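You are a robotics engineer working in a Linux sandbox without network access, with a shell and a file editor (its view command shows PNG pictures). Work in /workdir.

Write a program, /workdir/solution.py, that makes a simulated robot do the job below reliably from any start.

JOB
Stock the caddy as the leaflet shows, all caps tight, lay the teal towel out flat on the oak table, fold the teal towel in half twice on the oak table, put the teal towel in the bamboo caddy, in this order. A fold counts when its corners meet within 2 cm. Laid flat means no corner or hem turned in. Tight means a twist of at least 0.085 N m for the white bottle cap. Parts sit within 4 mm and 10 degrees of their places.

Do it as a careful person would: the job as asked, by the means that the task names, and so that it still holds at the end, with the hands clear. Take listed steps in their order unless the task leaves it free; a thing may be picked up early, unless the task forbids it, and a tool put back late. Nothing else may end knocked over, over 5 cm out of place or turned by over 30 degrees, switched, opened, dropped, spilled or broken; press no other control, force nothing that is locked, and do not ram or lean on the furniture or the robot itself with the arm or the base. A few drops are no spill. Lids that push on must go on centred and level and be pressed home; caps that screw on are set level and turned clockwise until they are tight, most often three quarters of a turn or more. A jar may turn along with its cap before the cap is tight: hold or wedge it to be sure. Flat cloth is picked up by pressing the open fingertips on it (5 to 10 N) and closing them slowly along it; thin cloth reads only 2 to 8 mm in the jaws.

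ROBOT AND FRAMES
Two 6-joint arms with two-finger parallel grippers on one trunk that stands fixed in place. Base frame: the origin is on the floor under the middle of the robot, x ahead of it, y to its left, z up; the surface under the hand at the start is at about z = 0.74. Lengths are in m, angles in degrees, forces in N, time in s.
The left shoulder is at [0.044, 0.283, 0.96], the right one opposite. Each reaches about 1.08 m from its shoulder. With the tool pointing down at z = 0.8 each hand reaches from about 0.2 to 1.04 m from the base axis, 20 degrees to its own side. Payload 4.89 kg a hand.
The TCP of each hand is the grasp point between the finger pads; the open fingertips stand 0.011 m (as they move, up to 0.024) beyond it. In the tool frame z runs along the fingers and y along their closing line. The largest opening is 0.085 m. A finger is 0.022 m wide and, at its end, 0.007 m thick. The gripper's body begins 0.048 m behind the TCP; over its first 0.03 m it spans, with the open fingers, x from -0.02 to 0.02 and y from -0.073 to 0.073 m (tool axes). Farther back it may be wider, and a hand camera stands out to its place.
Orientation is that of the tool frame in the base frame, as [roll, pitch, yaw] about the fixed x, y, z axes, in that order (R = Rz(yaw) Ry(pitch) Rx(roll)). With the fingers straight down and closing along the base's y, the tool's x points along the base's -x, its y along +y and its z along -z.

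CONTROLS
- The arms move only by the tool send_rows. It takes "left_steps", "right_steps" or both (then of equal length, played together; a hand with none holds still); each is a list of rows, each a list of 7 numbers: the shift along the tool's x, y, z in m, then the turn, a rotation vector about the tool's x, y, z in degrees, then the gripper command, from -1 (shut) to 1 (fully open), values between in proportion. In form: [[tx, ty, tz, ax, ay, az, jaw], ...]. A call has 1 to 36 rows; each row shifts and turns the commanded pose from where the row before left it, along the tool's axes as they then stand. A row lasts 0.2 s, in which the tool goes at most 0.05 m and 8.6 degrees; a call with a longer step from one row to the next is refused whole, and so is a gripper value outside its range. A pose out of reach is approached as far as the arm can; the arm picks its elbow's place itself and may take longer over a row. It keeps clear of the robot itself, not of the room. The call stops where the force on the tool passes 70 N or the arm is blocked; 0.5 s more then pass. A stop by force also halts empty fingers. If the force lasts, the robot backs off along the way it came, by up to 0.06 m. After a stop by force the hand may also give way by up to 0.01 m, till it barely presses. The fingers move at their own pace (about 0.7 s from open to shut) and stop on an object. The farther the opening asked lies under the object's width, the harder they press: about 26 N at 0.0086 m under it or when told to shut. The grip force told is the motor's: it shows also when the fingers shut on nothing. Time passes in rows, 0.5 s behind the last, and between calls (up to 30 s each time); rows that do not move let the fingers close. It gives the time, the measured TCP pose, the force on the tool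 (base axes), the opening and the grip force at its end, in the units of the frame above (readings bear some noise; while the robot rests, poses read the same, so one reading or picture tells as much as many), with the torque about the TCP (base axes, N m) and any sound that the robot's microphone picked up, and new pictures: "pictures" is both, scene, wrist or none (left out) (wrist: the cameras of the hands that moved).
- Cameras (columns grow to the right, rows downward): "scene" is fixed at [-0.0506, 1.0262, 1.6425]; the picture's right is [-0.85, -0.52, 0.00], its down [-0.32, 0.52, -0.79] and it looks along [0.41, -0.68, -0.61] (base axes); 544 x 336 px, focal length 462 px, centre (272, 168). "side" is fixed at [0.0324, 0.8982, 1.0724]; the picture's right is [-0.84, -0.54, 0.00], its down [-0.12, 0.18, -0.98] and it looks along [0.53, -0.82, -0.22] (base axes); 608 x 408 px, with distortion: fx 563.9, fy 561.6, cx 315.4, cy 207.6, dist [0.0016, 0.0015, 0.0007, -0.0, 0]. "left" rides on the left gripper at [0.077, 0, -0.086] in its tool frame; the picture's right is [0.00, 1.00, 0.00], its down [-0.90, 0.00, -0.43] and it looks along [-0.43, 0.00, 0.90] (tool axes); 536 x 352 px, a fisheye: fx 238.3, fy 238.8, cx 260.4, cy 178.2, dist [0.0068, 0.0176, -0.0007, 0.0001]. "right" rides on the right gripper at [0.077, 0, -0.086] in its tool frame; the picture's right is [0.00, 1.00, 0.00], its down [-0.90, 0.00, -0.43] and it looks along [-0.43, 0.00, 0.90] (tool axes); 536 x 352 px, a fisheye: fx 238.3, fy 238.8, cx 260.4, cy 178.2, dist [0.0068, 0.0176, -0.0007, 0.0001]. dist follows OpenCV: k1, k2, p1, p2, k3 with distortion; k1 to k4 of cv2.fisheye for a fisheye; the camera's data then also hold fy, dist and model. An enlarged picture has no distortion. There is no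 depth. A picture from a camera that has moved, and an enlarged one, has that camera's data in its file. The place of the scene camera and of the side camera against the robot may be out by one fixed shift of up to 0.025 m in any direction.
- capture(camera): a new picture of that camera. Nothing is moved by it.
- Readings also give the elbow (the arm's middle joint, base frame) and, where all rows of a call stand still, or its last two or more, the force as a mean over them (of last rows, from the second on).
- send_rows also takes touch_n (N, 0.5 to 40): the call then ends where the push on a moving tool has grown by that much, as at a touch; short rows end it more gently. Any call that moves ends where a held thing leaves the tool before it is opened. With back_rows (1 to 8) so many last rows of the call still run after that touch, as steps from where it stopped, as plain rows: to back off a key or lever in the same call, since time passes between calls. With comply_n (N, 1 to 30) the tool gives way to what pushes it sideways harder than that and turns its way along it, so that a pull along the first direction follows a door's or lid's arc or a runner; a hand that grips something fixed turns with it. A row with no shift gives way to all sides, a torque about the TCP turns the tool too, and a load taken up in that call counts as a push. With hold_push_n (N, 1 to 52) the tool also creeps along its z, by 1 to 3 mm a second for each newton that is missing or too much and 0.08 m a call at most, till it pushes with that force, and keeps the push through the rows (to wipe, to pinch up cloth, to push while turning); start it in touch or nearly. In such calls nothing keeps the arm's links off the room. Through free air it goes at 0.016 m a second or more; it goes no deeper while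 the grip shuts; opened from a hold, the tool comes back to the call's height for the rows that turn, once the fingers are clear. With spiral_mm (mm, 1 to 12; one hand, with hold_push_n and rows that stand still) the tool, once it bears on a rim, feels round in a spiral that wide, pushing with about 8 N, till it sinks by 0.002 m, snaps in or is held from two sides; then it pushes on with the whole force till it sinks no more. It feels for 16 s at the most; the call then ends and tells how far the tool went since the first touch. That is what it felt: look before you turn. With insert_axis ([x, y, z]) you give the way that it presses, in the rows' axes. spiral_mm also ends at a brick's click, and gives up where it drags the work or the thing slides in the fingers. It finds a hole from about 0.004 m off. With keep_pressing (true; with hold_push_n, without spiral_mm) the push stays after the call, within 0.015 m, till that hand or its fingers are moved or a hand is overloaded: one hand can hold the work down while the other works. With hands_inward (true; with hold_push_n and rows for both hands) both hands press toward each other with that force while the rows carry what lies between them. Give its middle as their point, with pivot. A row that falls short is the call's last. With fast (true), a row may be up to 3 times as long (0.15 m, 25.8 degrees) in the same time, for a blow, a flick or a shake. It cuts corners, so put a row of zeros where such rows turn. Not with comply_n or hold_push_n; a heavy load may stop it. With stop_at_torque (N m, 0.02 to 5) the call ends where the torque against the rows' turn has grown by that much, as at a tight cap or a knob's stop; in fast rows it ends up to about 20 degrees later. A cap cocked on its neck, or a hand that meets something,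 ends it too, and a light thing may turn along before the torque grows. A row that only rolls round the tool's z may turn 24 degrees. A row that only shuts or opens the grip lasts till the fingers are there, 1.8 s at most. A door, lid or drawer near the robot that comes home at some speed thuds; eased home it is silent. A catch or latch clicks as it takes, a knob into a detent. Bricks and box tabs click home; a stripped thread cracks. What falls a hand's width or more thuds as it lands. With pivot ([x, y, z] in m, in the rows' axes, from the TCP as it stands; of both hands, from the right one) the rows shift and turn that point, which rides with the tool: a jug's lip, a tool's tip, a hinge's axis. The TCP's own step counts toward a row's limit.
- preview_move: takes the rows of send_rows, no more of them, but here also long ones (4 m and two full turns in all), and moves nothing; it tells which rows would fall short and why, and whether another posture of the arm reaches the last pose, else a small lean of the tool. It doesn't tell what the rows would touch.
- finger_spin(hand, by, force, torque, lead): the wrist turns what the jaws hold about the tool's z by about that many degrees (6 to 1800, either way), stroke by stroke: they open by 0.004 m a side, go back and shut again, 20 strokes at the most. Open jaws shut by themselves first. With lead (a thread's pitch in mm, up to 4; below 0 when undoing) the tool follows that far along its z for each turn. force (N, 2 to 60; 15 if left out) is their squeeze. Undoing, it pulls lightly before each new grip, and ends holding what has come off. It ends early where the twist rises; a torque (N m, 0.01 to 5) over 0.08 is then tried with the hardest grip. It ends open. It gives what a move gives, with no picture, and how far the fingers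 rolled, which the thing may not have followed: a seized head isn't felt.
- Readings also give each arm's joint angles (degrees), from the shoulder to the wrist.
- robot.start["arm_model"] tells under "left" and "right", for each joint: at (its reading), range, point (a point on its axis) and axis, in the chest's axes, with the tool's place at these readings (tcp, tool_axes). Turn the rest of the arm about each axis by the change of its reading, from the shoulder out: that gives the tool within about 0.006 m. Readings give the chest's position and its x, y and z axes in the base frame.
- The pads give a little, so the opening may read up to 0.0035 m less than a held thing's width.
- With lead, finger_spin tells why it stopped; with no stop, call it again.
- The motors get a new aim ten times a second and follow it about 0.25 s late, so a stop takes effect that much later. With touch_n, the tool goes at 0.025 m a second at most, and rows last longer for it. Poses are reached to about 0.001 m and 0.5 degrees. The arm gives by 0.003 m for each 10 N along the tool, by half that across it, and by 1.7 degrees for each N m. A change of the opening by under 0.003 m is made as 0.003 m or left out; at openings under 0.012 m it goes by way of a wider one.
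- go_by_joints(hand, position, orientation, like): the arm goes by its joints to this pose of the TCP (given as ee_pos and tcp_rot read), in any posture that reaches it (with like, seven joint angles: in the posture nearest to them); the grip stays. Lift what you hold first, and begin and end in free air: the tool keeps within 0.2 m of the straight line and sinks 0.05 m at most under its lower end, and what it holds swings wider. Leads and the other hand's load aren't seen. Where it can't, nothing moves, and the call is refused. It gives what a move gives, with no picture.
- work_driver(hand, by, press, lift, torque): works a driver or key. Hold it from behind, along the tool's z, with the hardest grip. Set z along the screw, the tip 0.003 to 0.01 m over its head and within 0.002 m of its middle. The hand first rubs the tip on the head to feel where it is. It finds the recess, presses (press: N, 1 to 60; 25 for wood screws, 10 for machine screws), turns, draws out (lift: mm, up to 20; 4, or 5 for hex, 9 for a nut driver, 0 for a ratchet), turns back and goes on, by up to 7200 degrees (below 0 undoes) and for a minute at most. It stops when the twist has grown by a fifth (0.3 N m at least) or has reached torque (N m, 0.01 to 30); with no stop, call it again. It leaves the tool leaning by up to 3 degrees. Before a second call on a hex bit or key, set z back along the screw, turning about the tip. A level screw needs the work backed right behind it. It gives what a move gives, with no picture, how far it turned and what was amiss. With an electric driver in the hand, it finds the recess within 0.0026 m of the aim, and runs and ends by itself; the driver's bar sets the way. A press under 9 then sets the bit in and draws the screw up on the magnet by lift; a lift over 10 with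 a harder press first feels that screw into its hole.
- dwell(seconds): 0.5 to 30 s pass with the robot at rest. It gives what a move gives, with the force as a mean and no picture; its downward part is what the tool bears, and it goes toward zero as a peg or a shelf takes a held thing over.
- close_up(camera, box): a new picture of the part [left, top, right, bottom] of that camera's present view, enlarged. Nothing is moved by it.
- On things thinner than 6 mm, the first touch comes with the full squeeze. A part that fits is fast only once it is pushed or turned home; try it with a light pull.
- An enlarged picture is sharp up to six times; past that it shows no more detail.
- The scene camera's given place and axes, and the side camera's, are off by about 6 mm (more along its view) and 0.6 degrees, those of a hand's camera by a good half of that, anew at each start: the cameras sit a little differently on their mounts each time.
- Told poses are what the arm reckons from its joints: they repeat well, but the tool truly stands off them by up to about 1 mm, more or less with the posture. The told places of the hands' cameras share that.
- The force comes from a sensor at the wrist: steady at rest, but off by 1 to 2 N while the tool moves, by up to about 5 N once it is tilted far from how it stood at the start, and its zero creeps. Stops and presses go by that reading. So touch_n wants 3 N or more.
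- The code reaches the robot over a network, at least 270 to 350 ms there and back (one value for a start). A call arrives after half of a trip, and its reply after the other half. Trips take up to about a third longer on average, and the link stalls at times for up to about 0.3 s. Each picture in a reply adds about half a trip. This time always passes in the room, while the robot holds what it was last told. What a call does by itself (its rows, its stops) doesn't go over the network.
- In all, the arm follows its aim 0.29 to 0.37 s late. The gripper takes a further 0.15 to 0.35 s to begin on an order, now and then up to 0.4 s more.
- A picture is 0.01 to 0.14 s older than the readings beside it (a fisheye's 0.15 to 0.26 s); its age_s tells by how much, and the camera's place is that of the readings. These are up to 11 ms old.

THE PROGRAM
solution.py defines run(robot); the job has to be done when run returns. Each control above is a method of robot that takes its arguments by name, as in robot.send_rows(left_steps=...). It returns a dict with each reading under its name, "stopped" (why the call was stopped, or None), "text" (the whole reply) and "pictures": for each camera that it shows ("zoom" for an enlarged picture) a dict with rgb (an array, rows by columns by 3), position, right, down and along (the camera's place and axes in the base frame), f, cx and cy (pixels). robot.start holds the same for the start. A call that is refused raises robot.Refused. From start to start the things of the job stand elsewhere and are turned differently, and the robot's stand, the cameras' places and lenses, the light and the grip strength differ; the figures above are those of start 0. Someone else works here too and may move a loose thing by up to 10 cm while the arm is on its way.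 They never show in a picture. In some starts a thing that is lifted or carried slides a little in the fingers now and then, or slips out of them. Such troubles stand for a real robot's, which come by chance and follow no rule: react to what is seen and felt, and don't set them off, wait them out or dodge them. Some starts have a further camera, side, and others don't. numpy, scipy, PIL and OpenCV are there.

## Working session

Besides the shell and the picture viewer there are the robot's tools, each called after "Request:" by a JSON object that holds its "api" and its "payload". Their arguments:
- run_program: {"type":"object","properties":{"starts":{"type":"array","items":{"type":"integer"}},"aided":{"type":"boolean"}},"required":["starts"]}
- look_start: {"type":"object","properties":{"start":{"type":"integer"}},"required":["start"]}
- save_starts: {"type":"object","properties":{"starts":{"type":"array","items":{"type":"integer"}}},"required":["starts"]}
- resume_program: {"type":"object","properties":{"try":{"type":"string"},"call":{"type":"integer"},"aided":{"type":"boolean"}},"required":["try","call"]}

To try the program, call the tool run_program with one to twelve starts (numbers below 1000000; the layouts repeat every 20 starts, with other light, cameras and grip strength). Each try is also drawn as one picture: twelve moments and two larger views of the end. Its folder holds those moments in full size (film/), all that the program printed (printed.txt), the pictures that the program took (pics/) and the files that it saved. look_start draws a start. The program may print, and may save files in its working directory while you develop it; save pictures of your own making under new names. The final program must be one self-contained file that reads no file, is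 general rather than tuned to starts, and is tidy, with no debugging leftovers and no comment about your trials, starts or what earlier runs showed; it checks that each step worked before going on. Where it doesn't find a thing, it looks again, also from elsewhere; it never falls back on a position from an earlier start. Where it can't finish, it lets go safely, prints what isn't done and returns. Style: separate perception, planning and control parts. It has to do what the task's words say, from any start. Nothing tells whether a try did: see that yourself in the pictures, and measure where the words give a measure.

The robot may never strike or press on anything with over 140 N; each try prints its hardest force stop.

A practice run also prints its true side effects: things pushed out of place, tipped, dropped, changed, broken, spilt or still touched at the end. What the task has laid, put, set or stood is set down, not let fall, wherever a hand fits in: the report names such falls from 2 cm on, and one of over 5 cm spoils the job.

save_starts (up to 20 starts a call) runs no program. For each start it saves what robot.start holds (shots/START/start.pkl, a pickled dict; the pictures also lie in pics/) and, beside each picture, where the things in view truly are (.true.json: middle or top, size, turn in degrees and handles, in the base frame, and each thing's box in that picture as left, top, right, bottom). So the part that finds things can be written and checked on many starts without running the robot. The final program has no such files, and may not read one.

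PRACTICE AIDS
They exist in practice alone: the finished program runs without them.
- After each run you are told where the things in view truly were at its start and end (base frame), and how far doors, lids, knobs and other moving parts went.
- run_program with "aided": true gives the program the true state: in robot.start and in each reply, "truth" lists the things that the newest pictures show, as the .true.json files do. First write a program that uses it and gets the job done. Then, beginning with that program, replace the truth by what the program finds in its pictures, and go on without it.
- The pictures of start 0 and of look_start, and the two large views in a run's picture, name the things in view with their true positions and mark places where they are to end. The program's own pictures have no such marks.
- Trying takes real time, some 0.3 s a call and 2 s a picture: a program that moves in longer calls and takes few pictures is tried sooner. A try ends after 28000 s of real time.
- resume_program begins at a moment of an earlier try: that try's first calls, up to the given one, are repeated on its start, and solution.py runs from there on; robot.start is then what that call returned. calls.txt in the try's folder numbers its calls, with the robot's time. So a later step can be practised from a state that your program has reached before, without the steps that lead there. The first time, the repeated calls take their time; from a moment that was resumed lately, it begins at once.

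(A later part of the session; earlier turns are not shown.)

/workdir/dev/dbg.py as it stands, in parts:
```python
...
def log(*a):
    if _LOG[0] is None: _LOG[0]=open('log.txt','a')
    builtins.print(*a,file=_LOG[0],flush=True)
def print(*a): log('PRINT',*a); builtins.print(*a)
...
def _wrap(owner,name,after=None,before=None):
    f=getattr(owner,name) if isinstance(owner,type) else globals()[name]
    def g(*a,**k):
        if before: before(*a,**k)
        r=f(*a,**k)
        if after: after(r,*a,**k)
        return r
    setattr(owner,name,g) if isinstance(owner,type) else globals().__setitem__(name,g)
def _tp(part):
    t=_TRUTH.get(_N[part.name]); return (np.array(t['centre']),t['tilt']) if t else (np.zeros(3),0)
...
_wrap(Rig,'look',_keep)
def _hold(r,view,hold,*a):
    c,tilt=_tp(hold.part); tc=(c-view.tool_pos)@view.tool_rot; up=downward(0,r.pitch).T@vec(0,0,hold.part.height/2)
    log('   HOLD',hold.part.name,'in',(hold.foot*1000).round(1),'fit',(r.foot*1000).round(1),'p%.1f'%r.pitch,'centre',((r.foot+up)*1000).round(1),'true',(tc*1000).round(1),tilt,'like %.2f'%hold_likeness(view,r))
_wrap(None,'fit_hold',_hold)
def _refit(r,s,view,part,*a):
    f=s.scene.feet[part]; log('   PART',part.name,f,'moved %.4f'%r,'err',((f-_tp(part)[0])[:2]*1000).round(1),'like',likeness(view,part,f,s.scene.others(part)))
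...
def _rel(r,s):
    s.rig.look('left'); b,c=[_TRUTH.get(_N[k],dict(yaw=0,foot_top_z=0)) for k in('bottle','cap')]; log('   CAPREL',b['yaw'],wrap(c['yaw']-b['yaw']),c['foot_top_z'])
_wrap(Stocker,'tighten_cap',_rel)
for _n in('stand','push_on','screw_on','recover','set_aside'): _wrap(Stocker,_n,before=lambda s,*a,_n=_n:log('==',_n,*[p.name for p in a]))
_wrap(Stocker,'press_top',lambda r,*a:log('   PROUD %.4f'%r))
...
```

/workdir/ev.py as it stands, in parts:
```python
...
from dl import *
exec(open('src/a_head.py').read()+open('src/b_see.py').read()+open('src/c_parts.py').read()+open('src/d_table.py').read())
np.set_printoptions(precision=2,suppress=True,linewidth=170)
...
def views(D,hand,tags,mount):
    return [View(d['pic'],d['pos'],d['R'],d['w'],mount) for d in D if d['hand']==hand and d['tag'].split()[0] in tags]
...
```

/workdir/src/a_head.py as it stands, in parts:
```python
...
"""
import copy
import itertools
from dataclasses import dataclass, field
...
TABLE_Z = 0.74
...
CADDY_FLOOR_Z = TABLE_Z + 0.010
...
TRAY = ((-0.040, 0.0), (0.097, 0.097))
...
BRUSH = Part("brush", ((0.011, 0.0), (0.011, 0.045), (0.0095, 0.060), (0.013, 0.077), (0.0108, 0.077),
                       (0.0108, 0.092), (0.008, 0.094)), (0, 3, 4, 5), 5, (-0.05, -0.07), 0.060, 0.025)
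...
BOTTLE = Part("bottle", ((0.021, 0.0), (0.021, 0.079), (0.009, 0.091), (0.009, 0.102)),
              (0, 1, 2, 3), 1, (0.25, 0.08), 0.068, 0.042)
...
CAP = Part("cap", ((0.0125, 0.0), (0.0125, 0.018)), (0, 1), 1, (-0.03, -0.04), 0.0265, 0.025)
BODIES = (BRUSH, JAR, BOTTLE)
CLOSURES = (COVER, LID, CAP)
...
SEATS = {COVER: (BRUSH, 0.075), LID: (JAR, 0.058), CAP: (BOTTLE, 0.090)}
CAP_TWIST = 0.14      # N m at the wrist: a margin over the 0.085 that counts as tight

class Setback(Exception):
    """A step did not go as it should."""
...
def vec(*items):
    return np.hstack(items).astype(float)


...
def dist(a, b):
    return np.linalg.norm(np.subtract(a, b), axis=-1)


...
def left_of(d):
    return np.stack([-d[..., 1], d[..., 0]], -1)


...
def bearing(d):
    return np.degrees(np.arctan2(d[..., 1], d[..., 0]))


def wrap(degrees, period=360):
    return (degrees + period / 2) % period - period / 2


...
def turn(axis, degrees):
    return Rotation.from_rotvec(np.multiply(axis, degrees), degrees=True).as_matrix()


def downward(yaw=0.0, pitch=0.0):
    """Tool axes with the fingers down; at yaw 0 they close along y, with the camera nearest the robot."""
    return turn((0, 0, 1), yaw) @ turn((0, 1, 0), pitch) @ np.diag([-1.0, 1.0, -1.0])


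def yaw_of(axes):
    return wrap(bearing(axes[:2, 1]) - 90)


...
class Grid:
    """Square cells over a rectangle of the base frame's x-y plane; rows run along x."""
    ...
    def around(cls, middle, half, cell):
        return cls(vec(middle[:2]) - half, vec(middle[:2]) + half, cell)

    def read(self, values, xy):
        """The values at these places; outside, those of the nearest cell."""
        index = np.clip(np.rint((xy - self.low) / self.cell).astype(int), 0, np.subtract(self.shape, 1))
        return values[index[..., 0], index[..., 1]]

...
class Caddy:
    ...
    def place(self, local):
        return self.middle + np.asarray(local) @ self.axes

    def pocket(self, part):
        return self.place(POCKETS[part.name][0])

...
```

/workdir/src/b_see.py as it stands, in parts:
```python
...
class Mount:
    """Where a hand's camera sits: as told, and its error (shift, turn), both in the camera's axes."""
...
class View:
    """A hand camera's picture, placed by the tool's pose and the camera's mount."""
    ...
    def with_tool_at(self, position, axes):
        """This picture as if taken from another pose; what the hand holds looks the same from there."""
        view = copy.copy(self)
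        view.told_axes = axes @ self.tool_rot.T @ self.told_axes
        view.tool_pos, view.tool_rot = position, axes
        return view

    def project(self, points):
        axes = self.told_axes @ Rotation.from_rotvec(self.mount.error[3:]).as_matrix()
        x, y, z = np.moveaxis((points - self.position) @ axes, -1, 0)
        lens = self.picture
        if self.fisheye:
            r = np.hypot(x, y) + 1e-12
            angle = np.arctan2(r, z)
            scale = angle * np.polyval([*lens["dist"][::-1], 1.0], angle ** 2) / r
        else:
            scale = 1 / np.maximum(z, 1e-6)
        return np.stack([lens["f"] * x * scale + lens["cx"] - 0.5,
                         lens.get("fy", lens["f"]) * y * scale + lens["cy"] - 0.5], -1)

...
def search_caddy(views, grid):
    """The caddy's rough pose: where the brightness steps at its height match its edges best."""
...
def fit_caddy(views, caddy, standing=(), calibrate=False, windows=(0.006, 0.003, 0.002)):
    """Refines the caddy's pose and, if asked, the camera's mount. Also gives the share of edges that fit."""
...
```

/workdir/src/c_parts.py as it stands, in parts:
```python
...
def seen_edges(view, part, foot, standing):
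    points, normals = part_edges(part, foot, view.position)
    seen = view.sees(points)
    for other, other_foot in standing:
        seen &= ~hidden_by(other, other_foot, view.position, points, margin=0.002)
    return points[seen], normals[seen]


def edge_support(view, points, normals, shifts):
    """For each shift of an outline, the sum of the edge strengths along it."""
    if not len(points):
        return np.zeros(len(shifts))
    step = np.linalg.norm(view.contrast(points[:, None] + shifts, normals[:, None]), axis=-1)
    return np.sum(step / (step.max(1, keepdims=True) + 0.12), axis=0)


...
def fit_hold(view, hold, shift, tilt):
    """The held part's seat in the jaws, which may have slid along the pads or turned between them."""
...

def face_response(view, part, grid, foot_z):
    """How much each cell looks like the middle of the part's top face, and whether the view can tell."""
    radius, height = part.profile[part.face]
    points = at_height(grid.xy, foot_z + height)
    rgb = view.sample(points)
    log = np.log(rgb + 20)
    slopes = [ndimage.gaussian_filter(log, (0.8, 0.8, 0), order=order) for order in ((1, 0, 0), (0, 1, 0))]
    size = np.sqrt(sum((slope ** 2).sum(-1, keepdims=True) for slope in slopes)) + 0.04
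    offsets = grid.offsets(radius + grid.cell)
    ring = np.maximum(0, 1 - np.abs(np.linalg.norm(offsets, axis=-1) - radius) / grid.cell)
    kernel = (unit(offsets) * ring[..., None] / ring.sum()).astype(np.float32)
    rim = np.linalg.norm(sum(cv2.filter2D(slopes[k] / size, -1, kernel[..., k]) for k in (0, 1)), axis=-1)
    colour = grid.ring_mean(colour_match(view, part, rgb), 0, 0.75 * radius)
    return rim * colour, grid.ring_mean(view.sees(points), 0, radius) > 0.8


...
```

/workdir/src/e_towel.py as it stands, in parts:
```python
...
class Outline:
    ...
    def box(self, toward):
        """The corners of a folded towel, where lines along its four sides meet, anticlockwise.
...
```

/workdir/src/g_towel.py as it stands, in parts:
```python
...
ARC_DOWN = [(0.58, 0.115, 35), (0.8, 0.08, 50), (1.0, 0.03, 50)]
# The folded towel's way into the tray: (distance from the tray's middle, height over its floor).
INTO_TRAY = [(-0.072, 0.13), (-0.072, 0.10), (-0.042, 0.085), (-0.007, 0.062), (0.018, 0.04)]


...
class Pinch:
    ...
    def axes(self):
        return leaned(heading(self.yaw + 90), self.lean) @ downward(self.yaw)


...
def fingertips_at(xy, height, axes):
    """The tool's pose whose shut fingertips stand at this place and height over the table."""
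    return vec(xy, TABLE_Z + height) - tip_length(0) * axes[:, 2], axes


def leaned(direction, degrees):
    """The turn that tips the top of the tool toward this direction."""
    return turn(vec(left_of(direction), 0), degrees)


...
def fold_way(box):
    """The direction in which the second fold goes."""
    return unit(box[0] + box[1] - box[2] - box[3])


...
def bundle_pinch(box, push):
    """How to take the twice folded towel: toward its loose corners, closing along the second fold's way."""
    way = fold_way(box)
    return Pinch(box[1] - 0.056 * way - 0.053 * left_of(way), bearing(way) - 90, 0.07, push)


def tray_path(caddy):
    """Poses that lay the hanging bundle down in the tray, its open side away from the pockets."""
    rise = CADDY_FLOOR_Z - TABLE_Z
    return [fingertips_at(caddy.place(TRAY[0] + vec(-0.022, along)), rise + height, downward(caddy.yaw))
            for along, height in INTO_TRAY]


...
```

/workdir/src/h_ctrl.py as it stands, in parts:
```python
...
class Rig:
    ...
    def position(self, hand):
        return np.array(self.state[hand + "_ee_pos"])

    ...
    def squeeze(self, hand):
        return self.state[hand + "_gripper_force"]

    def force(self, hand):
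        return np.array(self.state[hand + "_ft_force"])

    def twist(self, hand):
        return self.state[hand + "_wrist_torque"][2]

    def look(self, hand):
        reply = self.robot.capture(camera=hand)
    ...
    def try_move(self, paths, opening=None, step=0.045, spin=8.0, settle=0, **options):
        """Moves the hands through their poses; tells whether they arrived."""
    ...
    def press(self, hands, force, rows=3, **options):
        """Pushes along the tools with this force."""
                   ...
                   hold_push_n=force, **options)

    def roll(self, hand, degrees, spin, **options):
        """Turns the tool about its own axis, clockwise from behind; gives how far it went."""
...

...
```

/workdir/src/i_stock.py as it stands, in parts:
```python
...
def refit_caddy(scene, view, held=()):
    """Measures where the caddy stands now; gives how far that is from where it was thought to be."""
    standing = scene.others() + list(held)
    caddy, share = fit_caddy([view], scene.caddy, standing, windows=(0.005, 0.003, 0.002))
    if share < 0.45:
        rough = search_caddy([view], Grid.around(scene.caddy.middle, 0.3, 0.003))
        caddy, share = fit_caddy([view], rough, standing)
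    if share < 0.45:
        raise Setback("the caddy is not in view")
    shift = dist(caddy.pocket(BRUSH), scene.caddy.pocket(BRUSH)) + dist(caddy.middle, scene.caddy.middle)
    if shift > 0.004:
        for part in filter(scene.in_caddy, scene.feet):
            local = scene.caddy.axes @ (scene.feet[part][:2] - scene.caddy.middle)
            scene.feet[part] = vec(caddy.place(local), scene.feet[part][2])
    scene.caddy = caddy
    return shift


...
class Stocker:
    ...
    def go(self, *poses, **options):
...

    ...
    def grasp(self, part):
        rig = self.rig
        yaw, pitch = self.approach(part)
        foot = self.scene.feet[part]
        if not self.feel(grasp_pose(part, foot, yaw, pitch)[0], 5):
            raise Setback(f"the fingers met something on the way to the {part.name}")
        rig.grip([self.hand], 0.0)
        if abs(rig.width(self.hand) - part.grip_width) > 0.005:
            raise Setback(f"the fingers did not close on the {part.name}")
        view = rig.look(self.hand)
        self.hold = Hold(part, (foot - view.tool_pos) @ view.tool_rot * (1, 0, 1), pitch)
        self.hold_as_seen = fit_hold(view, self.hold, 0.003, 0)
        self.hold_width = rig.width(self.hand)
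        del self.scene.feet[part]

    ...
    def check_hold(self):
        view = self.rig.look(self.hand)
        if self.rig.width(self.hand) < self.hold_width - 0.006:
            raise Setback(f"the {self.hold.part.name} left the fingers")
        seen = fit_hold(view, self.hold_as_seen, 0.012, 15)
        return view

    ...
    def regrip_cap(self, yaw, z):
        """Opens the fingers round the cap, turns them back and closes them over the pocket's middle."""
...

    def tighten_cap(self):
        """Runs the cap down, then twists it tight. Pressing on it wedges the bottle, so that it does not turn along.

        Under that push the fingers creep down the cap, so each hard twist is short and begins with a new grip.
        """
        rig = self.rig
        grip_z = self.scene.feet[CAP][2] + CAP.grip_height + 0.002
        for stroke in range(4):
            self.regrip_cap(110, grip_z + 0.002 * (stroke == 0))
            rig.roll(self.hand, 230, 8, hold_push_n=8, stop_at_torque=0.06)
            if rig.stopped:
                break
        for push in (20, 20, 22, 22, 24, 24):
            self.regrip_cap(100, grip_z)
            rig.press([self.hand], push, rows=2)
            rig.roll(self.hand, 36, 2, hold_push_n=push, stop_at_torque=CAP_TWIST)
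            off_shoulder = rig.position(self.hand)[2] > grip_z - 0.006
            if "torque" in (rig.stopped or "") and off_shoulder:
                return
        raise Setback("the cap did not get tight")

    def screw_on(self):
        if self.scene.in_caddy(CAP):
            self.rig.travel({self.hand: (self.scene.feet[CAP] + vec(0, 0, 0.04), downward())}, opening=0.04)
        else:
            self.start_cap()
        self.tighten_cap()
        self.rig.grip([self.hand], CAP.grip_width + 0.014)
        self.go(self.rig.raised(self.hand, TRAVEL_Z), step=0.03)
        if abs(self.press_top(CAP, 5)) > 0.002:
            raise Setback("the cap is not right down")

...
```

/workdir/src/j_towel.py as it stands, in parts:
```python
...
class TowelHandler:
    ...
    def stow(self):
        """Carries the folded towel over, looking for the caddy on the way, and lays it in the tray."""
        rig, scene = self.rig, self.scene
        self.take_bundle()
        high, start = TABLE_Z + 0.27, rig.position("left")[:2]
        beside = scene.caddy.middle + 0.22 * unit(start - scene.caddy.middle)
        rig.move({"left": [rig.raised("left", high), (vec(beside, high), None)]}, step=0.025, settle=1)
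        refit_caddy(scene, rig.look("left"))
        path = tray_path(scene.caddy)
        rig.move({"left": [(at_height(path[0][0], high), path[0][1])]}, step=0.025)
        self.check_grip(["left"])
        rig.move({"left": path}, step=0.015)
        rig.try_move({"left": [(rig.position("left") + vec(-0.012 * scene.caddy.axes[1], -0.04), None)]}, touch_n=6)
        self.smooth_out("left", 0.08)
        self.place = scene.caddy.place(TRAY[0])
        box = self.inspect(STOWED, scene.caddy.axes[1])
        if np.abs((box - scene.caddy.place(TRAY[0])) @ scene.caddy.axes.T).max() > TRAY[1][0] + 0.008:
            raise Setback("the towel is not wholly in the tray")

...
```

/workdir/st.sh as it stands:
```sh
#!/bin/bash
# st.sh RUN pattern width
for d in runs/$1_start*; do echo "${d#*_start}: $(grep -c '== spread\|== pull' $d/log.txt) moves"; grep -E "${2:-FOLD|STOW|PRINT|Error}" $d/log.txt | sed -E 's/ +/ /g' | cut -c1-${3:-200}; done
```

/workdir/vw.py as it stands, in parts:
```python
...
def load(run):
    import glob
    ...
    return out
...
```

```bash
cd /workdir
./st.sh 038 'FOLD|CORNER' 130
```

```text
20: 6 moves
 FOLD1 L [-17,7,1] R [-18,10,7] box [151,303,150,300] f1.00 r0.012 ok
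 CORNER [ 0.5607 -0.0195] vs expected [-4. 2.] vs true [129.0, 12.0]
 CORNER [ 0.4153 -0.0258] vs expected [ 2. -6.] vs true [0.0, -1.0]
 FOLD2 spread 19/23 [[-17,6,1],[-19,-1,6],[-5,-5,17]] box [147,147,158,143] f0.99 r0.014 ok
 FOLD1 L [-7,7,6] R [-15,10,10] box [148,303,151,296] f1.00 r0.012 ok
 CORNER [ 0.5653 -0.0171] vs expected [-1. 4.] vs true [138.0, 13.0]
 CORNER [ 0.4213 -0.0184] vs expected [ 3. -0.] vs true [1.0, 5.0]
 FOLD2 spread 14/21 [[-7,7,4],[-6,8,10],[6,1,20]] box [149,153,147,142] f0.99 r0.014 ok
21: 13 moves
 FOLD1 L [-15,5,2] R [-11,5,-1] box [151,301,149,299] f1.00 r0.009 ok
 CORNER [ 0.5574 -0.0925] vs expected [-7. 4.] vs true [126.0, 10.0]
 CORNER [ 0.4158 -0.0988] vs expected [ 2. -3.] vs true [-0.0, -1.0]
 FOLD2 spread 22/28 [[-15,4,2],[-17,1,18],[-6,-16,19]] box [148,152,148,145] f0.99 r0.013 ok
 FOLD1 L [-11,0,6] R [-5,2,10] box [150,298,149,295] f1.00 r0.009 ok
 CORNER [ 0.5615 -0.093 ] vs expected [-8. 5.] vs true [128.0, 5.0]
 CORNER [ 0.4227 -0.0959] vs expected [3. 2.] vs true [1.0, 2.0]
 FOLD2 spread 27/34 [[-11,0,6],[-14,-8,13],[-14,-23,21]] box [149,149,143,144] f0.99 r0.010 ok
 FOLD1 L [-10,4,5] R [-12,7,12] box [147,302,152,297] f1.00 r0.009 ok
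 CORNER [ 0.5632 -0.0939] vs expected [-4. 3.] vs true [132.0, 10.0]
 CORNER [ 0.4221 -0.0971] vs expected [ 2. -3.] vs true [1.0, 3.0]
 FOLD2 spread 12/19 [[-10,4,4],[-12,2,10],[-3,-5,18]] box [146,148,146,141] f0.99 r0.010 ok
 FOLD1 L [-8,5,6] R [-10,5,4] box [149,300,151,297] f1.00 r0.009 ok
 CORNER [ 0.5617 -0.0947] vs expected [-8. 1.] vs true [131.0, 5.0]
 CORNER [ 0.4242 -0.0956] vs expected [ 4. -4.] vs true [1.0, 0.0]
 FOLD2 spread 14/24 [[-8,4,6],[-11,0,11],[-4,-9,22]] box [146,147,146,145] f0.99 r0.009 ok
24: 6 moves
 FOLD1 L [-16,5,2] R [-11,6,3] box [149,301,148,296] f1.00 r0.009 ok
 CORNER [ 0.5871 -0.2043] vs expected [-8. 2.] vs true [124.0, 9.0]
 CORNER [ 0.4464 -0.2078] vs expected [ 0. -5.] vs true [-1.0, 0.0]
 FOLD2 spread 20/23 [[-16,6,2],[-20,-2,9],[-13,-10,16]] box [150,146,146,143] f0.99 r0.010 ok
25: 8 moves
 FOLD1 L [-10,2,6] R [-7,4,5] box [148,301,149,298] f1.00 r0.009 ok
 CORNER [ 0.5985 -0.0827] vs expected [1. 5.] vs true [138.0, 10.0]
 CORNER [ 0.4516 -0.09 ] vs expected [ 3. -2.] vs true [1.0, -0.0]
 FOLD2 spread 11/21 [[-9,3,7],[-7,2,13],[-5,-7,19]] box [143,147,145,145] f1.00 r0.014 ok
 FOLD1 L [-8,8,4] R [-13,4,0] box [149,303,151,294] f1.00 r0.009 ok
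 CORNER [ 0.5947 -0.0869] vs expected [-4. 4.] vs true [134.0, 11.0]
 CORNER [ 0.4527 -0.0875] vs expected [ 2. -1.] vs true [-0.0, 2.0]
 FOLD2 spread 14/20 [[-8,8,4],[-12,4,13],[-1,-4,19]] box [147,146,144,144] f0.99 r0.012 ok
 FOLD1 L [-6,4,6] R [-8,7,14] box [149,301,149,297] f1.00 r0.009 ok
 CORNER [ 0.5991 -0.088 ] vs expected [-2. 6.] vs true [140.0, 9.0]
 CORNER [ 0.4545 -0.0915] vs expected [ 2. -3.] vs true [0.0, 2.0]
 FOLD2 spread 17/24 [[-6,2,5],[-8,2,11],[-1,-14,20]] box [146,154,144,139] f1.00 r0.011 ok
27: 3 moves
 FOLD1 L [-7,3,4] R [-6,6,6] box [150,302,149,298] f1.00 r0.010 ok
 CORNER [ 0.569 -0.0898] vs expected [-5. 5.] vs true [134.0, 7.0]
 CORNER [ 0.4275 -0.0923] vs expected [ 3. -1.] vs true [1.0, 2.0]
 FOLD2 spread 15/23 [[-8,3,5],[-8,1,11],[-9,-12,17]] box [145,149,144,145] f0.99 r0.015 ok
29: 2 moves
 FOLD1 L [-9,8,8] R [-13,5,1] box [149,302,149,295] f1.00 r0.015 ok
 CORNER [0.5677 0.0385] vs expected [-5. 6.] vs true [135.0, 13.0]
 CORNER [0.4257 0.036 ] vs expected [ 3. -1.] vs true [1.0, 4.0]
 FOLD2 spread 13/18 [[-9,8,7],[-9,6,12],[1,-1,18]] box [145,150,148,144] f0.99 r0.016 ok
30: 0 moves
32: 4 moves
 FOLD1 L [-8,3,8] R [-7,4,4] box [147,301,149,298] f1.00 r0.015 ok
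 CORNER [ 0.5608 -0.0524] vs expected [-9. -1.] vs true [129.0, 11.0]
 CORNER [ 0.4244 -0.0606] vs expected [ 2. -8.] vs true [0.0, -1.0]
 FOLD2 spread 14/20 [[-8,3,6],[-14,0,11],[-8,-8,17]] box [148,145,144,144] f0.99 r0.015 ok
 FOLD1 L [-8,5,5] R [-7,8,11] box [149,300,149,294] f1.00 r0.014 ok
 CORNER [ 0.5618 -0.0543] vs expected [-10. 3.] vs true [128.0, 10.0]
 CORNER [ 0.4248 -0.0575] vs expected [ 2. -1.] vs true [-0.0, 2.0]
 FOLD2 spread 14/20 [[-9,5,5],[-14,-1,8],[-8,-5,18]] box [150,148,143,144] f1.00 r0.015 ok
33: 8 moves
 FOLD1 L [-11,4,8] R [-11,5,3] box [149,302,149,297] f1.00 r0.009 ok
 CORNER [0.5855 0.0153] vs expected [-10. 1.] vs true [126.0, 9.0]
 CORNER [0.4498 0.0128] vs expected [ 3. -4.] vs true [2.0, 3.0]
 FOLD2 spread 16/22 [[-11,5,7],[-16,-1,12],[-9,-8,18]] box [147,145,146,144] f0.99 r0.010 ok
 FOLD1 L [-4,8,7] R [-14,10,-1] box [147,304,151,297] f0.99 r0.009 ok
 CORNER [0.5922 0.0165] vs expected [-9. 3.] vs true [134.0, 11.0]
 CORNER [0.4568 0.0155] vs expected [ 3. -3.] vs true [2.0, 1.0]
 FOLD2 spread 13/18 [[-4,8,6],[-12,3,13],[0,-3,18]] box [153,150,145,143] f0.99 r0.010 ok
34: 4 moves
 FOLD1 L [-8,3,4] R [-6,4,7] box [149,301,150,297] f1.00 r0.017 ok
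 CORNER [ 0.5631 -0.2207] vs expected [-10. 2.] vs true [130.0, 7.0]
 CORNER [ 0.4256 -0.2214] vs expected [ 2. -1.] vs true [1.0, 4.0]
 FOLD2 spread 16/24 [[-8,3,5],[-11,-3,11],[-10,-12,18]] box [148,147,145,145] f1.00 r0.017 ok
 FOLD1 L [-13,1,1] R [-9,4,3] box [151,299,149,297] f1.00 r0.017 ok
 CORNER [ 0.5615 -0.2214] vs expected [-12. 1.] vs true [123.0, 7.0]
 CORNER [ 0.4245 -0.2256] vs expected [ 2. -4.] vs true [-1.0, 2.0]
 FOLD2 spread 24/30 [[-14,1,1],[-18,-4,17],[-15,-19,17]] box [150,150,145,144] f0.99 r0.017 ok
37: 6 moves
 FOLD1 L [-5,-1,17] R [-9,4,5] box [149,300,150,298] f1.00 r0.010 ok
 CORNER [ 0.5687 -0.2133] vs expected [-6. 1.] vs true [134.0, 6.0]
 CORNER [ 0.4301 -0.214 ] vs expected [ 5. -2.] vs true [0.0, 6.0]
 FOLD2 spread 14/24 [[-8,1,10],[-8,-1,16],[-4,-13,20]] box [145,148,147,143] f0.99 r0.011 ok
 FOLD1 L [-7,1,15] R [-7,3,5] box [150,298,150,297] f1.00 r0.010 ok
 CORNER [ 0.5667 -0.2111] vs expected [-7. 3.] vs true [133.0, 5.0]
 CORNER [ 0.4291 -0.2097] vs expected [6. 4.] vs true [1.0, 5.0]
 FOLD2 spread 14/24 [[-7,2,10],[-7,1,15],[-6,-12,20]] box [145,148,144,145] f0.99 r0.018 ok
39: 2 moves
 FOLD1 L [-12,9,4] R [-12,4,3] box [150,301,149,296] f1.00 r0.010 ok
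 CORNER [ 0.5634 -0.1165] vs expected [-7. 7.] vs true [128.0, 13.0]
 CORNER [ 0.4234 -0.1199] vs expected [4. 2.] vs true [1.0, 2.0]
 FOLD2 spread 17/21 [[-12,9,5],[-11,7,12],[-4,-6,18]] box [144,151,148,144] f0.99 r0.016 ok
```

```bash
cd /workdir && d=$(ls -d runs/036_* | head -1); grep -n -i "lean" $d/solution.py | head -30; ./st.sh 036 'FOLD1|PARAM|VAR' 110 | head -60; cat dev/run_fold.py
```

```text
858:CREASE_LEAN = 35
859:END_OPENING, END_PUSH, END_LEAN = 0.04, 10, 0
866:# The second fold's arc: (share of the way, height of the fingertips, lean of the tool).
877:    lean: float = 0.0   # along the closing line
881:        return leaned(heading(self.yaw + 90), self.lean) @ downward(self.yaw)
901:def leaned(direction, degrees):
992:    """Both hands' poses that hold a hem level about this middle; they lean outward where they must to reach."""
993:    for lean in range(0, 41, 5):
995:                                     leaned(vec(-1, 0), lean) @ downward(yaw - 90 * side))
1019:                                 leaned(vec(1, 0), lean * CREASE_LEAN) @ downward(-90 * side))
1020:                   for along, height, lean in LAY_DOUBLED] for hand, side in SIDES.items()}
1025:    return [fingertips_at(start + share * (end - start), height, leaned(way, lean) @ downward(bearing(way) - 90))
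1026:            for share, height, lean in stations]
1032:    return Pinch(box[2:].mean(0) + END_INSET * way, bearing(way) - 90, END_LEAN)
1885:    global CREASE_LEAN, END_OPENING, END_PUSH, END_LEAN, END_INSET, CREASE_OFFSET
1891:        CREASE_LEAN = (35, 0, 35)[(k + cycle) % 3]
1892:        END_INSET, END_OPENING, END_PUSH, END_LEAN = ((0.035, 0.04, 10, 0), (0.025, 0.054, 8, -6))[(k + cycle) % 2]
1893:        log('   FOLD variant', CREASE_LEAN, END_INSET)
20: 5 moves
 FOLD1 L [-14,1,3] R [-6,3,9] box [150,296,150,298] fill 1.00 ok
 FOLD1 L [-9,3,4] R [-13,6,0] box [149,299,152,297] fill 1.00 ok
21: 14 moves
 FOLD1 L [-9,0,2] R [-5,2,5] box [151,299,149,294] fill 1.00 ok
 FOLD1 L [-6,4,5] R [-10,7,-1] box [147,300,152,296] fill 1.00 ok
 FOLD1 L [-6,4,6] R [-8,8,2] box [149,293,150,285] fill 1.00 ok
 FOLD1 L [-5,4,6] R [-6,6,3] box [150,291,150,286] fill 1.00 ok
22: 11 moves
 FOLD1 L [-13,5,3] R [-9,4,6] box [150,297,148,296] fill 1.00 ok
 FOLD1 L [-13,5,4] R [-4,4,8] box [150,291,148,288] fill 1.00 ok
 FOLD1 L [-13,5,4] R [-3,2,8] box [151,293,147,285] fill 1.00 NO
 FOLD1 L [-10,5,6] R [-9,5,1] box [152,297,148,296] fill 1.00 ok
23: 7 moves
 FOLD1 L [-7,7,8] R [-9,4,2] box [149,300,149,296] fill 1.00 ok
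 FOLD1 L [-6,5,8] R [-6,3,3] box [149,293,148,288] fill 1.00 ok
 FOLD1 L [-10,4,4] R [-12,3,-2] box [151,298,149,296] fill 1.00 ok
24: 12 moves
26: 18 moves
 FOLD1 L [-7,-1,8] R [-5,2,6] box [149,298,151,297] fill 1.00 ok
 FOLD1 L [-7,-1,8] R [-2,-8,6] box [150,290,149,290] fill 1.00 ok
 FOLD1 L [-7,0,8] R [-1,-10,6] box [150,290,148,289] fill 1.00 ok
28: 12 moves
 FOLD1 L [-8,3,5] R [-6,1,5] box [148,300,151,295] fill 1.00 ok
 FOLD1 L [-10,2,9] R [-8,4,3] box [149,297,151,299] fill 1.00 ok
 FOLD1 L [-7,3,11] R [-6,5,5] box [150,298,150,295] fill 1.00 ok
32: 12 moves
 FOLD1 L [-11,3,10] R [-8,1,4] box [151,299,149,296] fill 1.00 ok
 FOLD1 L [-10,1,9] R [-4,-3,5] box [152,292,149,288] fill 1.00 ok
 FOLD1 L [-11,0,9] R [-6,-5,5] box [152,290,150,288] fill 1.00 ok
 FOLD1 L [-6,1,5] R [-5,1,4] box [151,296,149,295] fill 1.00 ok
34: 3 moves
36: 11 moves
 FOLD1 L [-9,2,8] R [-10,2,4] box [149,301,150,296] fill 1.00 ok
 FOLD1 L [-10,1,8] R [-6,-3,5] box [151,293,149,289] fill 1.00 ok
 FOLD1 L [-9,1,8] R [-5,-10,4] box [151,292,150,288] fill 1.00 ok
 FOLD1 L [-6,2,9] R [-10,3,-1] box [150,299,151,294] fill 1.00 ok
37: 4 moves
39: 9 moves
 FOLD1 L [-7,3,9] R [-8,1,4] box [151,299,149,297] fill 1.00 ok
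 FOLD1 L [-12,0,1] R [-9,-1,6] box [151,298,151,292] fill 1.00 ok
 FOLD1 L [-12,-1,1] R [-7,-7,4] box [151,291,151,290] fill 1.00 ok
 FOLD1 L [-13,-1,1] R [-10,-5,2] box [150,291,152,291] fill 1.00 ok
def run(robot):
    global CREASE_LEAN, END_OPENING, END_PUSH, END_LEAN, END_INSET, CREASE_OFFSET
    rig = Rig(robot)
    k = int(round(rig.position('left')[0] * 1e4))
    scene = survey(rig)
    T = TowelHandler(rig, scene)
    for cycle in range(3):
        CREASE_LEAN = (35, 0, 35)[(k + cycle) % 3]
        END_INSET, END_OPENING, END_PUSH, END_LEAN = ((0.035, 0.04, 10, 0), (0.025, 0.054, 8, -6))[(k + cycle) % 2]
        log('   FOLD variant', CREASE_LEAN, END_INSET)
        try:
            c = T.flatten(T.folded); T.folded = True
            T.fold_first(c); T.fold_second(); T.inspect(SQUARE)
        except Setback as e:
            log('PRINT failed', e); T.recover()
        if rig.state['t'] > 420: break
```

```bash
cd /workdir && python3 - <<'E'
import re
def sub(f,a,b):
    s=open(f).read(); assert s.count(a)==1,(f,a,s.count(a)); open(f,'w').write(s.replace(a,b))
g='src/g_towel.py'
sub(g,'''# The folded towel's way into the tray: (distance from the tray's middle, height over its floor).
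INTO_TRAY = [(-0.072, 0.13), (-0.072, 0.10), (-0.042, 0.085), (-0.007, 0.062), (0.018, 0.04)]
''','''# The folded towel's way into the tray, with the second crease leading and the loose corners trailing:
# (distance still to go, height over the tray's floor, backward lean of the tool).
INTO_TRAY = [(0.085, 0.14, 0), (0.085, 0.095, 0), (0.05, 0.072, 5), (0.02, 0.055, 10), (0.005, 0.04, 10), (0, 0.022, 0)]
''')
sub(g,'''    """How to take the twice folded towel: toward its loose corners, closing along the second fold's way."""
    way = fold_way(box)
    return Pinch(box[1] - 0.056 * way - 0.053 * left_of(way), bearing(way) - 90, 0.07, push)
''','''    """How to take the twice folded towel: toward its second crease, closing along that fold's way."""
    way = fold_way(box)
    return Pinch(box[2:].mean(0) + 0.054 * way + 0.015 * left_of(way), bearing(way) - 90, 0.07, push)
''')
sub(g,'''    rise = CADDY_FLOOR_Z - TABLE_Z
    return [fingertips_at(caddy.place(TRAY[0] + vec(-0.022, along)), rise + height, downward(caddy.yaw))
            for along, height in INTO_TRAY]
''','''    end, back = caddy.place(TRAY[0] + vec(-0.015, -0.021)), caddy.axes[1]
    return [fingertips_at(end + to_go * back, CADDY_FLOOR_Z - TABLE_Z + height, leaned(back, lean) @ downward(caddy.yaw))
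            for to_go, height, lean in INTO_TRAY]
''')
sub('src/j_towel.py','''rig.position("left") + vec(-0.012 * scene.caddy.axes[1], -0.04)''','''rig.position("left") - vec(0, 0, 0.04)''')
# leaned() belongs to the geometry
sub(g,'''def leaned(direction, degrees):
    """The turn that tips the top of the tool toward this direction."""
    return turn(vec(left_of(direction), 0), degrees)


''','')
sub('src/a_head.py','''def yaw_of(axes):''','''def leaned(direction, degrees):
    """The turn that tips the top of the tool toward this direction."""
    return turn(vec(left_of(direction), 0), degrees)


def yaw_of(axes):''')
sub('src/a_head.py','CAP_TWIST = 0.14 ','CAP_TWIST = 0.15 ')
i='src/i_stock.py'
sub(i,'''    if share < 0.45:
        rough = search_caddy([view], Grid.around(scene.caddy.middle, 0.3, 0.003))
        caddy, share = fit_caddy([view], rough, standing)
    if share < 0.45:
        raise Setback("the caddy is not in view")
    shift = dist(caddy.pocket(BRUSH), scene.caddy.pocket(BRUSH)) + dist(caddy.middle, scene.caddy.middle)
''','''    if share < 0.45:
        rough = search_caddy([view], Grid.around(scene.caddy.middle, 0.3, 0.003))
        caddy, share = max((caddy, share), fit_caddy([view], rough, standing), key=lambda fit: fit[1])
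    shift = dist(caddy.pocket(BRUSH), scene.caddy.pocket(BRUSH)) + dist(caddy.middle, scene.caddy.middle)
    if share < (0.45 if shift > 0.004 else 0.22):
        raise Setback("the caddy is not in view")
''')
s=open(i).read()
a=s.index('    def tighten_cap(self):'); b=s.index('    def screw_on(self):')
s=s[:a]+'''    def twist_cap(self, grip_z, lean):
        """One hard twist; tells whether the cap withstood it, with the fingertips clear of the bottle's shoulder.

        The bottle is kept from turning along by a hard push, or else by leaning it till it jams in its pocket.
        """
        rig, caddy = self.rig, self.scene.caddy
        self.regrip_cap(wrap(caddy.yaw + 15, 180) + 90 * (-1 if wrap(caddy.yaw + 15, 180) > 30 else 1), grip_z)
        upright, push = rig.position(self.hand), 8 if lean else min(0.7 * rig.squeeze(self.hand), 24)
        if lean:
            self.go(*jamming_path(caddy, upright, rig.axes(self.hand), lean), step=0.004, spin=3, settle=2)
        start = rig.position(self.hand)
        rig.press([self.hand], push, rows=2)
        rig.roll(self.hand, 40, 2, hold_push_n=push, stop_at_torque=CAP_TWIST)
        tight = "torque" in (rig.stopped or "") and rig.position(self.hand)[2] > start[2] - 0.006
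        if lean:
            rig.try_move({self.hand: [(upright, downward(yaw_of(rig.axes(self.hand))))]}, step=0.004, spin=3)
            rig.press([self.hand], 5, rows=2)
        return tight

    def tighten_cap(self):
        """Runs the cap down stroke by stroke, then twists it tight."""
        grip_z = self.scene.feet[CAP][2] + CAP.grip_height + 0.002
        for stroke in range(4):
            self.regrip_cap(110, grip_z + 0.002 * (stroke == 0))
            self.rig.roll(self.hand, 230, 8, hold_push_n=8, stop_at_torque=0.06)
            if self.rig.stopped:
                break
        if not any(self.twist_cap(grip_z, lean) for lean in (0, 15, 15, 16, 17)):
            raise Setback("the cap did not get tight")

'''+s[b:]
s=s.replace("wrap(caddy.yaw + 15, 180) + 90 * (-1 if wrap(caddy.yaw + 15, 180) > 30 else 1)","wrap(caddy.yaw + 85, 180) + 25")
s=s.replace('''        self.hold_as_seen = fit_hold(view, self.hold, 0.003, 0)
''','').replace('''        seen = fit_hold(view, self.hold_as_seen, 0.012, 15)
''','')
open(i,'w').write(s)
open('src/f_plan.py','a').write('''

def jamming_path(caddy, position, axes, lean):
    """Poses that tip the gripped bottle toward the tray, over the rim of its foot, which slides back a little."""
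    toward = -caddy.axes[0]
    rim = vec(position[:2] + BOTTLE.radius * toward, CADDY_FLOOR_Z)
    return [(rim + tip @ (position - rim) - vec(0.0022 * toward, 0), tip @ axes)
            for tip in (leaned(toward, lean / 2), leaned(toward, lean))]
''')
E
grep -n "fit_hold\|hold_likeness\|with_tool_at\|\.twist(\|\.force(\|heard" src/*.py; grep -h "HOLD" runs/038_*/log.txt | awk '{print}' | sed -E 's/ +/ /g' | cut -c1-150 | shuf -n 14 --random-source=<(yes)
```

```text
src/b_see.py:50:    def with_tool_at(self, position, axes):
src/c_parts.py:100:def fit_hold(view, hold, shift, tilt):
src/c_parts.py:105:        upright = view.with_tool_at(*hold.pose_for(origin, 0))
src/c_parts.py:116:def hold_likeness(view, hold):
src/c_parts.py:117:    return likeness(view.with_tool_at(*hold.pose_for(np.zeros(3), 0)), hold.part, np.zeros(3), least=0.25) or 0.0
src/h_ctrl.py:12:        self.stopped, self.heard = None, ""
src/h_ctrl.py:70:        self.heard = ""
src/h_ctrl.py:76:            self.heard += " ".join(line for line in reply["text"].splitlines() if line.startswith("heard"))
 HOLD cap in [-0.2 0. 26.7] fit [-0.8 0. 27.6] p-1.8 centre [-1.1 0. 18.6] true [ 0.9 -0.4 17.3] 0 like 0.30
 HOLD jar in [-0.7 -0. 55.2] fit [-0.2 0. 54.7] p0.0 centre [-0.2 0. 21.5] true [-0.4 -0.1 22.2] 0 like 0.78
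 HOLD lid in [ 0.4 0. 23.2] fit [ 0.3 0. 22.8] p0.0 centre [ 0.3 0. 15.8] true [ 1. -0.1 16.2] 0 like 0.41
 HOLD jar in [-0.5 -0. 55.1] fit [-0.6 0. 54.9] p0.0 centre [-0.6 0. 21.6] true [-0.2 -0.7 22.1] 0 like 0.73
 HOLD lid in [-0.3 0. 22.7] fit [-0.3 0. 22.3] p0.0 centre [-0.3 0. 15.3] true [ 0.1 -0.1 15.7] 0 like 0.30
 HOLD cover in [ 0.2 0. 29.6] fit [-0.1 0. 29.9] p0.0 centre [-0.1 0. 16.4] true [ 0.8 0.2 16.6] 0 like 0.88
 HOLD brush in [ 0.3 0. 56. ] fit [13.8 0. 50.3] p-17.9 centre [-0.7 0. 5.6] true [ 0.3 0.8 12.4] 0 like 0.00
 HOLD bottle in [ 1.1 0. 66.5] fit [ 0.5 0. 66.3] p0.5 centre [ 0.9 0. 15.3] true [ 0.6 -0.5 16.8] 0 like 0.71
 HOLD cap in [-0. 0. 26.7] fit [-1.6 0. 29. ] p0.0 centre [-1.6 0. 20. ] true [ 1.3 0.1 17.7] 0 like 0.32
 HOLD bottle in [-0.7 0. 67.6] fit [ 0.1 0. 65.2] p0.9 centre [ 0.9 0. 14.2] true [ 0.5 0.2 16.5] 0 like 0.70
 HOLD jar in [-0.6 0. 54.9] fit [-0.6 0. 54.7] p0.2 centre [-0.5 0. 21.4] true [-0. 0.2 22.2] 0 like 0.71
 HOLD brush in [-1. 0. 61.] fit [-0.7 0. 61.2] p-0.2 centre [-0.9 0. 14.2] true [-0. 0.2 13. ] 0 like 0.43
 HOLD bottle in [-0.3 0. 67.6] fit [-0.7 0. 67.6] p0.0 centre [-0.7 0. 16.6] true [ 0.4 0.3 16.6] 0 like 0.73
 HOLD jar in [-0.3 0. 55.2] fit [ 0. 0. 54.2] p0.0 centre [ 0. 0. 21.] true [ 0.1 -0.7 22.2] 0 like 0.44
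```

```bash
cd /workdir && python3 - <<'E'
import re,glob,numpy as np
H={'brush':94,'jar':66.5,'bottle':102,'cover':27,'lid':14,'cap':18}
n=0
for f in sorted(glob.glob('runs/*/log.txt')):
    for l in open(f):
        m=re.match(r'\s+HOLD (\w+) in \[(.*?)\] fit \[(.*?)\] p(\S+) centre \[(.*?)\] true \[(.*?)\] (\S+)',l)
        if m:
            n+=1; a,fit,c,t=[np.array(m[k].split(),float) for k in(2,3,5,6)]
            nom=a-[0,0,H[m[1]]/2]
            if abs(t[2]-nom[2])>3 or (abs(t[0]-nom[0])>2.5) or float(m[7])>2:
                if abs(a[0])<4 : print(f[5:16],m[1],'nom',nom.round(1),'fit',c,'p',m[4],'true',t,m[7])
print(n)
E
grep -l "left the tool" runs/*/log.txt | head -20; grep -h PRINT runs/02[5-9]*/log.txt runs/038*/log.txt | sort | uniq -c | sort -rn | head -20
```

```text
025_start30 cover nom [-1.3  0.  16.7] fit [-2.8  0.  16.8] p -16.6 true [-0.2 -0.1 15.4] 5
025_start32 cover nom [-0.3  0.  17.4] fit [-1.9  0.  29.9] p -3.3 true [ 0.4  0.5 27.4] 1
025_start32 cover nom [-0.3  0.  17.4] fit [-3.7  0.  31. ] p -12.0 true [ 0.7  0.  26.9] 1
025_start37 cover nom [-1.4  0.  17.4] fit [-1.9  0.  17.2] p -7.6 true [ 0.7 -0.6 16. ] 5
025_start38 cover nom [-1.5  0.  17.7] fit [-1.1  0.  16.6] p -1.3 true [-1.  -0.3 16.6] 4
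025_start39 cover nom [-1.4  0.  17.1] fit [-1.6  0.  15.6] p -6.5 true [-0.8 -0.2 16. ] 3
026_start30 cap nom [-0.4  0.  18.5] fit [-2.5  0.   9.2] p -5.0 true [-0.1 -0.2  7.5] 3
026_start34 cap nom [-3.4 -0.  19.1] fit [-1.8  0.  20.9] p 15.0 true [ 0.3  0.1 19.7] 0
026_start35 cap nom [ 0.4  0.  19. ] fit [-2.   0.  10.9] p -2.0 true [-0.2 -0.6 10.8] 0
026_start36 cap nom [-1.   0.  18.5] fit [-2.8  0.  12.7] p -2.0 true [-0.2 -0.6 10.9] 1
026_start37 cap nom [-2.4  0.  19.3] fit [-2.3  0.  19.4] p -2.0 true [ 0.4  0.1 17.1] 0
026_start37 cap nom [-2.4  0.  19.3] fit [-4.1  0.  17.6] p -1.6 true [-1.3 -0.4 15.2] 0
029_start33 cap nom [-2.5  0.  19.1] fit [-1.7  0.  18.6] p -1.9 true [ 0.4 -0.  17.4] 1
029_start41 bottle nom [ 0.3  0.  16.3] fit [-0.3  0.  22. ] p 0.2 true [ 0.4  0.4 22.7] 0
038_start20 cap nom [ 0.3  0.  17.9] fit [-1.6  0.  14.9] p -2.5 true [ 1.   0.1 13. ] 0
038_start25 brush nom [0.3 0.  9. ] fit [-0.7  0.   5.6] p -17.9 true [ 0.3  0.8 12.4] 0
038_start25 jar nom [ 2.6  0.  17.8] fit [ 3.5  0.  18. ] p -2.3 true [ 0.2 -0.2 22.5] 0
038_start25 bottle nom [-2.6  0.  19.6] fit [-3.2  0.  12.6] p -7.1 true [ 1.3 -0.4 17.9] 0
038_start25 cap nom [-2.7  0.  21.1] fit [-0.2  0.  16.5] p -0.9 true [-0.   0.6 17.5] 1
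038_start25 cap nom [-2.7  0.  21.1] fit [-0.5  0.  16.9] p -0.9 true [ 0.1  1.  17.8] 1
038_start27 cap nom [-2.4  0.  19.6] fit [-2.4  0.  19.9] p -1.6 true [ 0.2  0.4 17.5] 0
038_start32 cover nom [-1.  0. 17.] fit [-2.2  0.  13.8] p -6.8 true [ 0.7  0.2 13.4] 1
038_start34 cover nom [-1.7  0.  17.3] fit [-2.4  0.  17.8] p -3.4 true [ 0.9 -0.4 15.7] 1
038_start34 cap nom [-3. -0. 19.] fit [-1.8  0.  21.1] p 15.0 true [ 0.6  0.2 19.6] 0
432
runs/006_start1/log.txt
runs/025_start32/log.txt
runs/026_start32/log.txt
runs/035_start20/log.txt
runs/035_start22/log.txt
runs/035_start26/log.txt
runs/035_start28/log.txt
runs/035_start32/log.txt
runs/035_start34/log.txt
runs/035_start36/log.txt
runs/035_start37/log.txt
runs/036_start28/log.txt
     12 PRINT setback: the cap was not found
     11 PRINT setback: the folded towel in the tray is not neat
     11 PRINT setback: the cap did not get tight
     11 PRINT setback: a pose was out of reach
     10 PRINT done
      5 PRINT setback: the cover did not go onto its body
      4 PRINT setback: the lid did not stay in its place
      2 PRINT setback: the caddy is not in view
      1 PRINT setback: the towel is not in the fingers
      1 PRINT setback: stopped in row 5 (left hand): the held thing left the tool; the commanded pose is now the measured one
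      1 PRINT setback: stopped in row 4 (left hand): the held thing left the tool; the commanded pose is now the measured one
      1 PRINT setback: stopped in row 3 (left hand): the held thing left the tool; the commanded pose is now the measured one
      1 PRINT not done: stock the caddy; lay the towel flat, fold it twice and put it in the caddy (the cap did not get tight)
      1 PRINT not done: lay the towel flat, fold it twice and put it in the caddy (the folded towel in the tray is not neat)
```

```bash
cd /workdir && python3 - <<'E'
def sub(f,a,b):
    s=open(f).read(); assert s.count(a)==1,(f,a,s.count(a)); open(f,'w').write(s.replace(a,b))
s=open('src/c_parts.py').read(); a=s.index('def fit_hold('); b=s.index('def face_response(')
open('src/c_parts.py','w').write(s[:a]+'''def slide_in_jaws(view, part, foot):
    """How far the held part has slid down from this place; 0 unless that fits the picture clearly better."""
    slides, sideways = np.arange(-0.003, 0.015, 0.0005), np.linspace(-0.003, 0.003, 13)
    points, normals = seen_edges(view, part, foot, ())
    support = np.array([edge_support(view, points, normals, np.outer(sideways, view.tool_rot[:, 0]) - vec(0, 0, slide)).max()
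                        for slide in slides])
    return slides[support.argmax()] if support.max() > 1.1 * support[slides < 0.0035].max() else 0.0


'''+s[b:])
s=open('src/b_see.py').read(); a=s.index('    def with_tool_at('); b=s.index('    def project(')
open('src/b_see.py','w').write(s[:a]+s[b:])
sub('src/a_head.py','import copy\n','')
sub('src/i_stock.py','''left the fingers")
        return view''','''left the fingers")
        self.hold.foot += slide_in_jaws(view, self.hold.part, self.held_foot) * -view.tool_rot[2]
        return view''')
sub('src/h_ctrl.py','''        self.stopped, self.heard = None, ""''','''        self.stopped = None''')
sub('src/h_ctrl.py','''        self.heard = ""\n''','')
sub('src/h_ctrl.py','''            self.heard += " ".join(line for line in reply["text"].splitlines() if line.startswith("heard"))\n''','')
sub('src/h_ctrl.py','''    def force(self, hand):
        return np.array(self.state[hand + "_ft_force"])

    def twist(self, hand):
        return self.state[hand + "_wrist_torque"][2]

''','')
s=open('dev/dbg.py').read(); a=s.index('def _hold('); b=s.index('def _refit(')
open('dev/dbg.py','w').write(s[:a]+'''def _hold(r,view,part,foot):
    c,tilt=_tp(part); log('   SLIDE',part.name,'%.1f'%(1000*r),'true off',((foot+vec(0,0,part.height/2)-c)*1000).round(1),tilt)
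_wrap(None,'slide_in_jaws',_hold)
_wrap(Stocker,'twist_cap',lambda r,s,z,lean:(log('   TWIST',lean,r),_rel(r,s)),before=lambda s,*a:_rel(0,s))
'''+s[b:].replace("_wrap(Stocker,'tighten_cap',_rel)\n",""))
E
./mk.sh && cat > e12.py <<'E'
import re,glob,pickle,numpy as np,sys
from solution import *
import solution as S
P={p.name:p for p in BODIES+CLOSURES}
out=[]
for d in sorted(glob.glob('runs/038*')+glob.glob('runs/029*')+['runs/025_start32']):
    try: V={v[0]:v for v in pickle.load(open(d+'/views.pkl','rb'))}
    except Exception as e: continue
    n=None
    for l in open(d+'/log.txt'):
        m=re.match(r'(\d+) look',l)
        if m: n=int(m[1]); k=0
        m=re.match(r'\s+HOLD (\w+) in \[(.*?)\] fit \[(.*?)\] p(\S+) centre \[(.*?)\] true \[(.*?)\] (\S+)',l)
        if m and n in V:
            a,t=[np.array(m[k].split(),float)/1000 for k in(2,6)]; p=P[m[1]]
            _,hand,pic,pos,rot,op,lever,err,*_=V[n]
            if abs(rot[2,2])<0.99: continue
            mt=Mount(pic,pos); mt.lever=lever; mt.error=err; v=View(pic,pos,rot,op,mt)
            foot=pos+rot@a
            if foot[2]<0.745: continue
            s=slide_in_jaws(v,p,foot); true=t[2]+p.height/2-a[2]
            out.append((s,true))
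            if s or true>0.003: print(d[5:],n,m[1],'slide %.1f true %.1f'%(s*1000,true*1000))
print(len(out))
E
python3 e12.py
```

```text
025_start32 158 cover slide 12.5 true 10.0
025_start32 165 cover slide 11.0 true 9.5
029_start41 61 bottle slide 6.0 true 6.4
038_start25 35 brush slide 0.0 true 3.4
038_start25 51 jar slide 0.0 true 4.7
133
```

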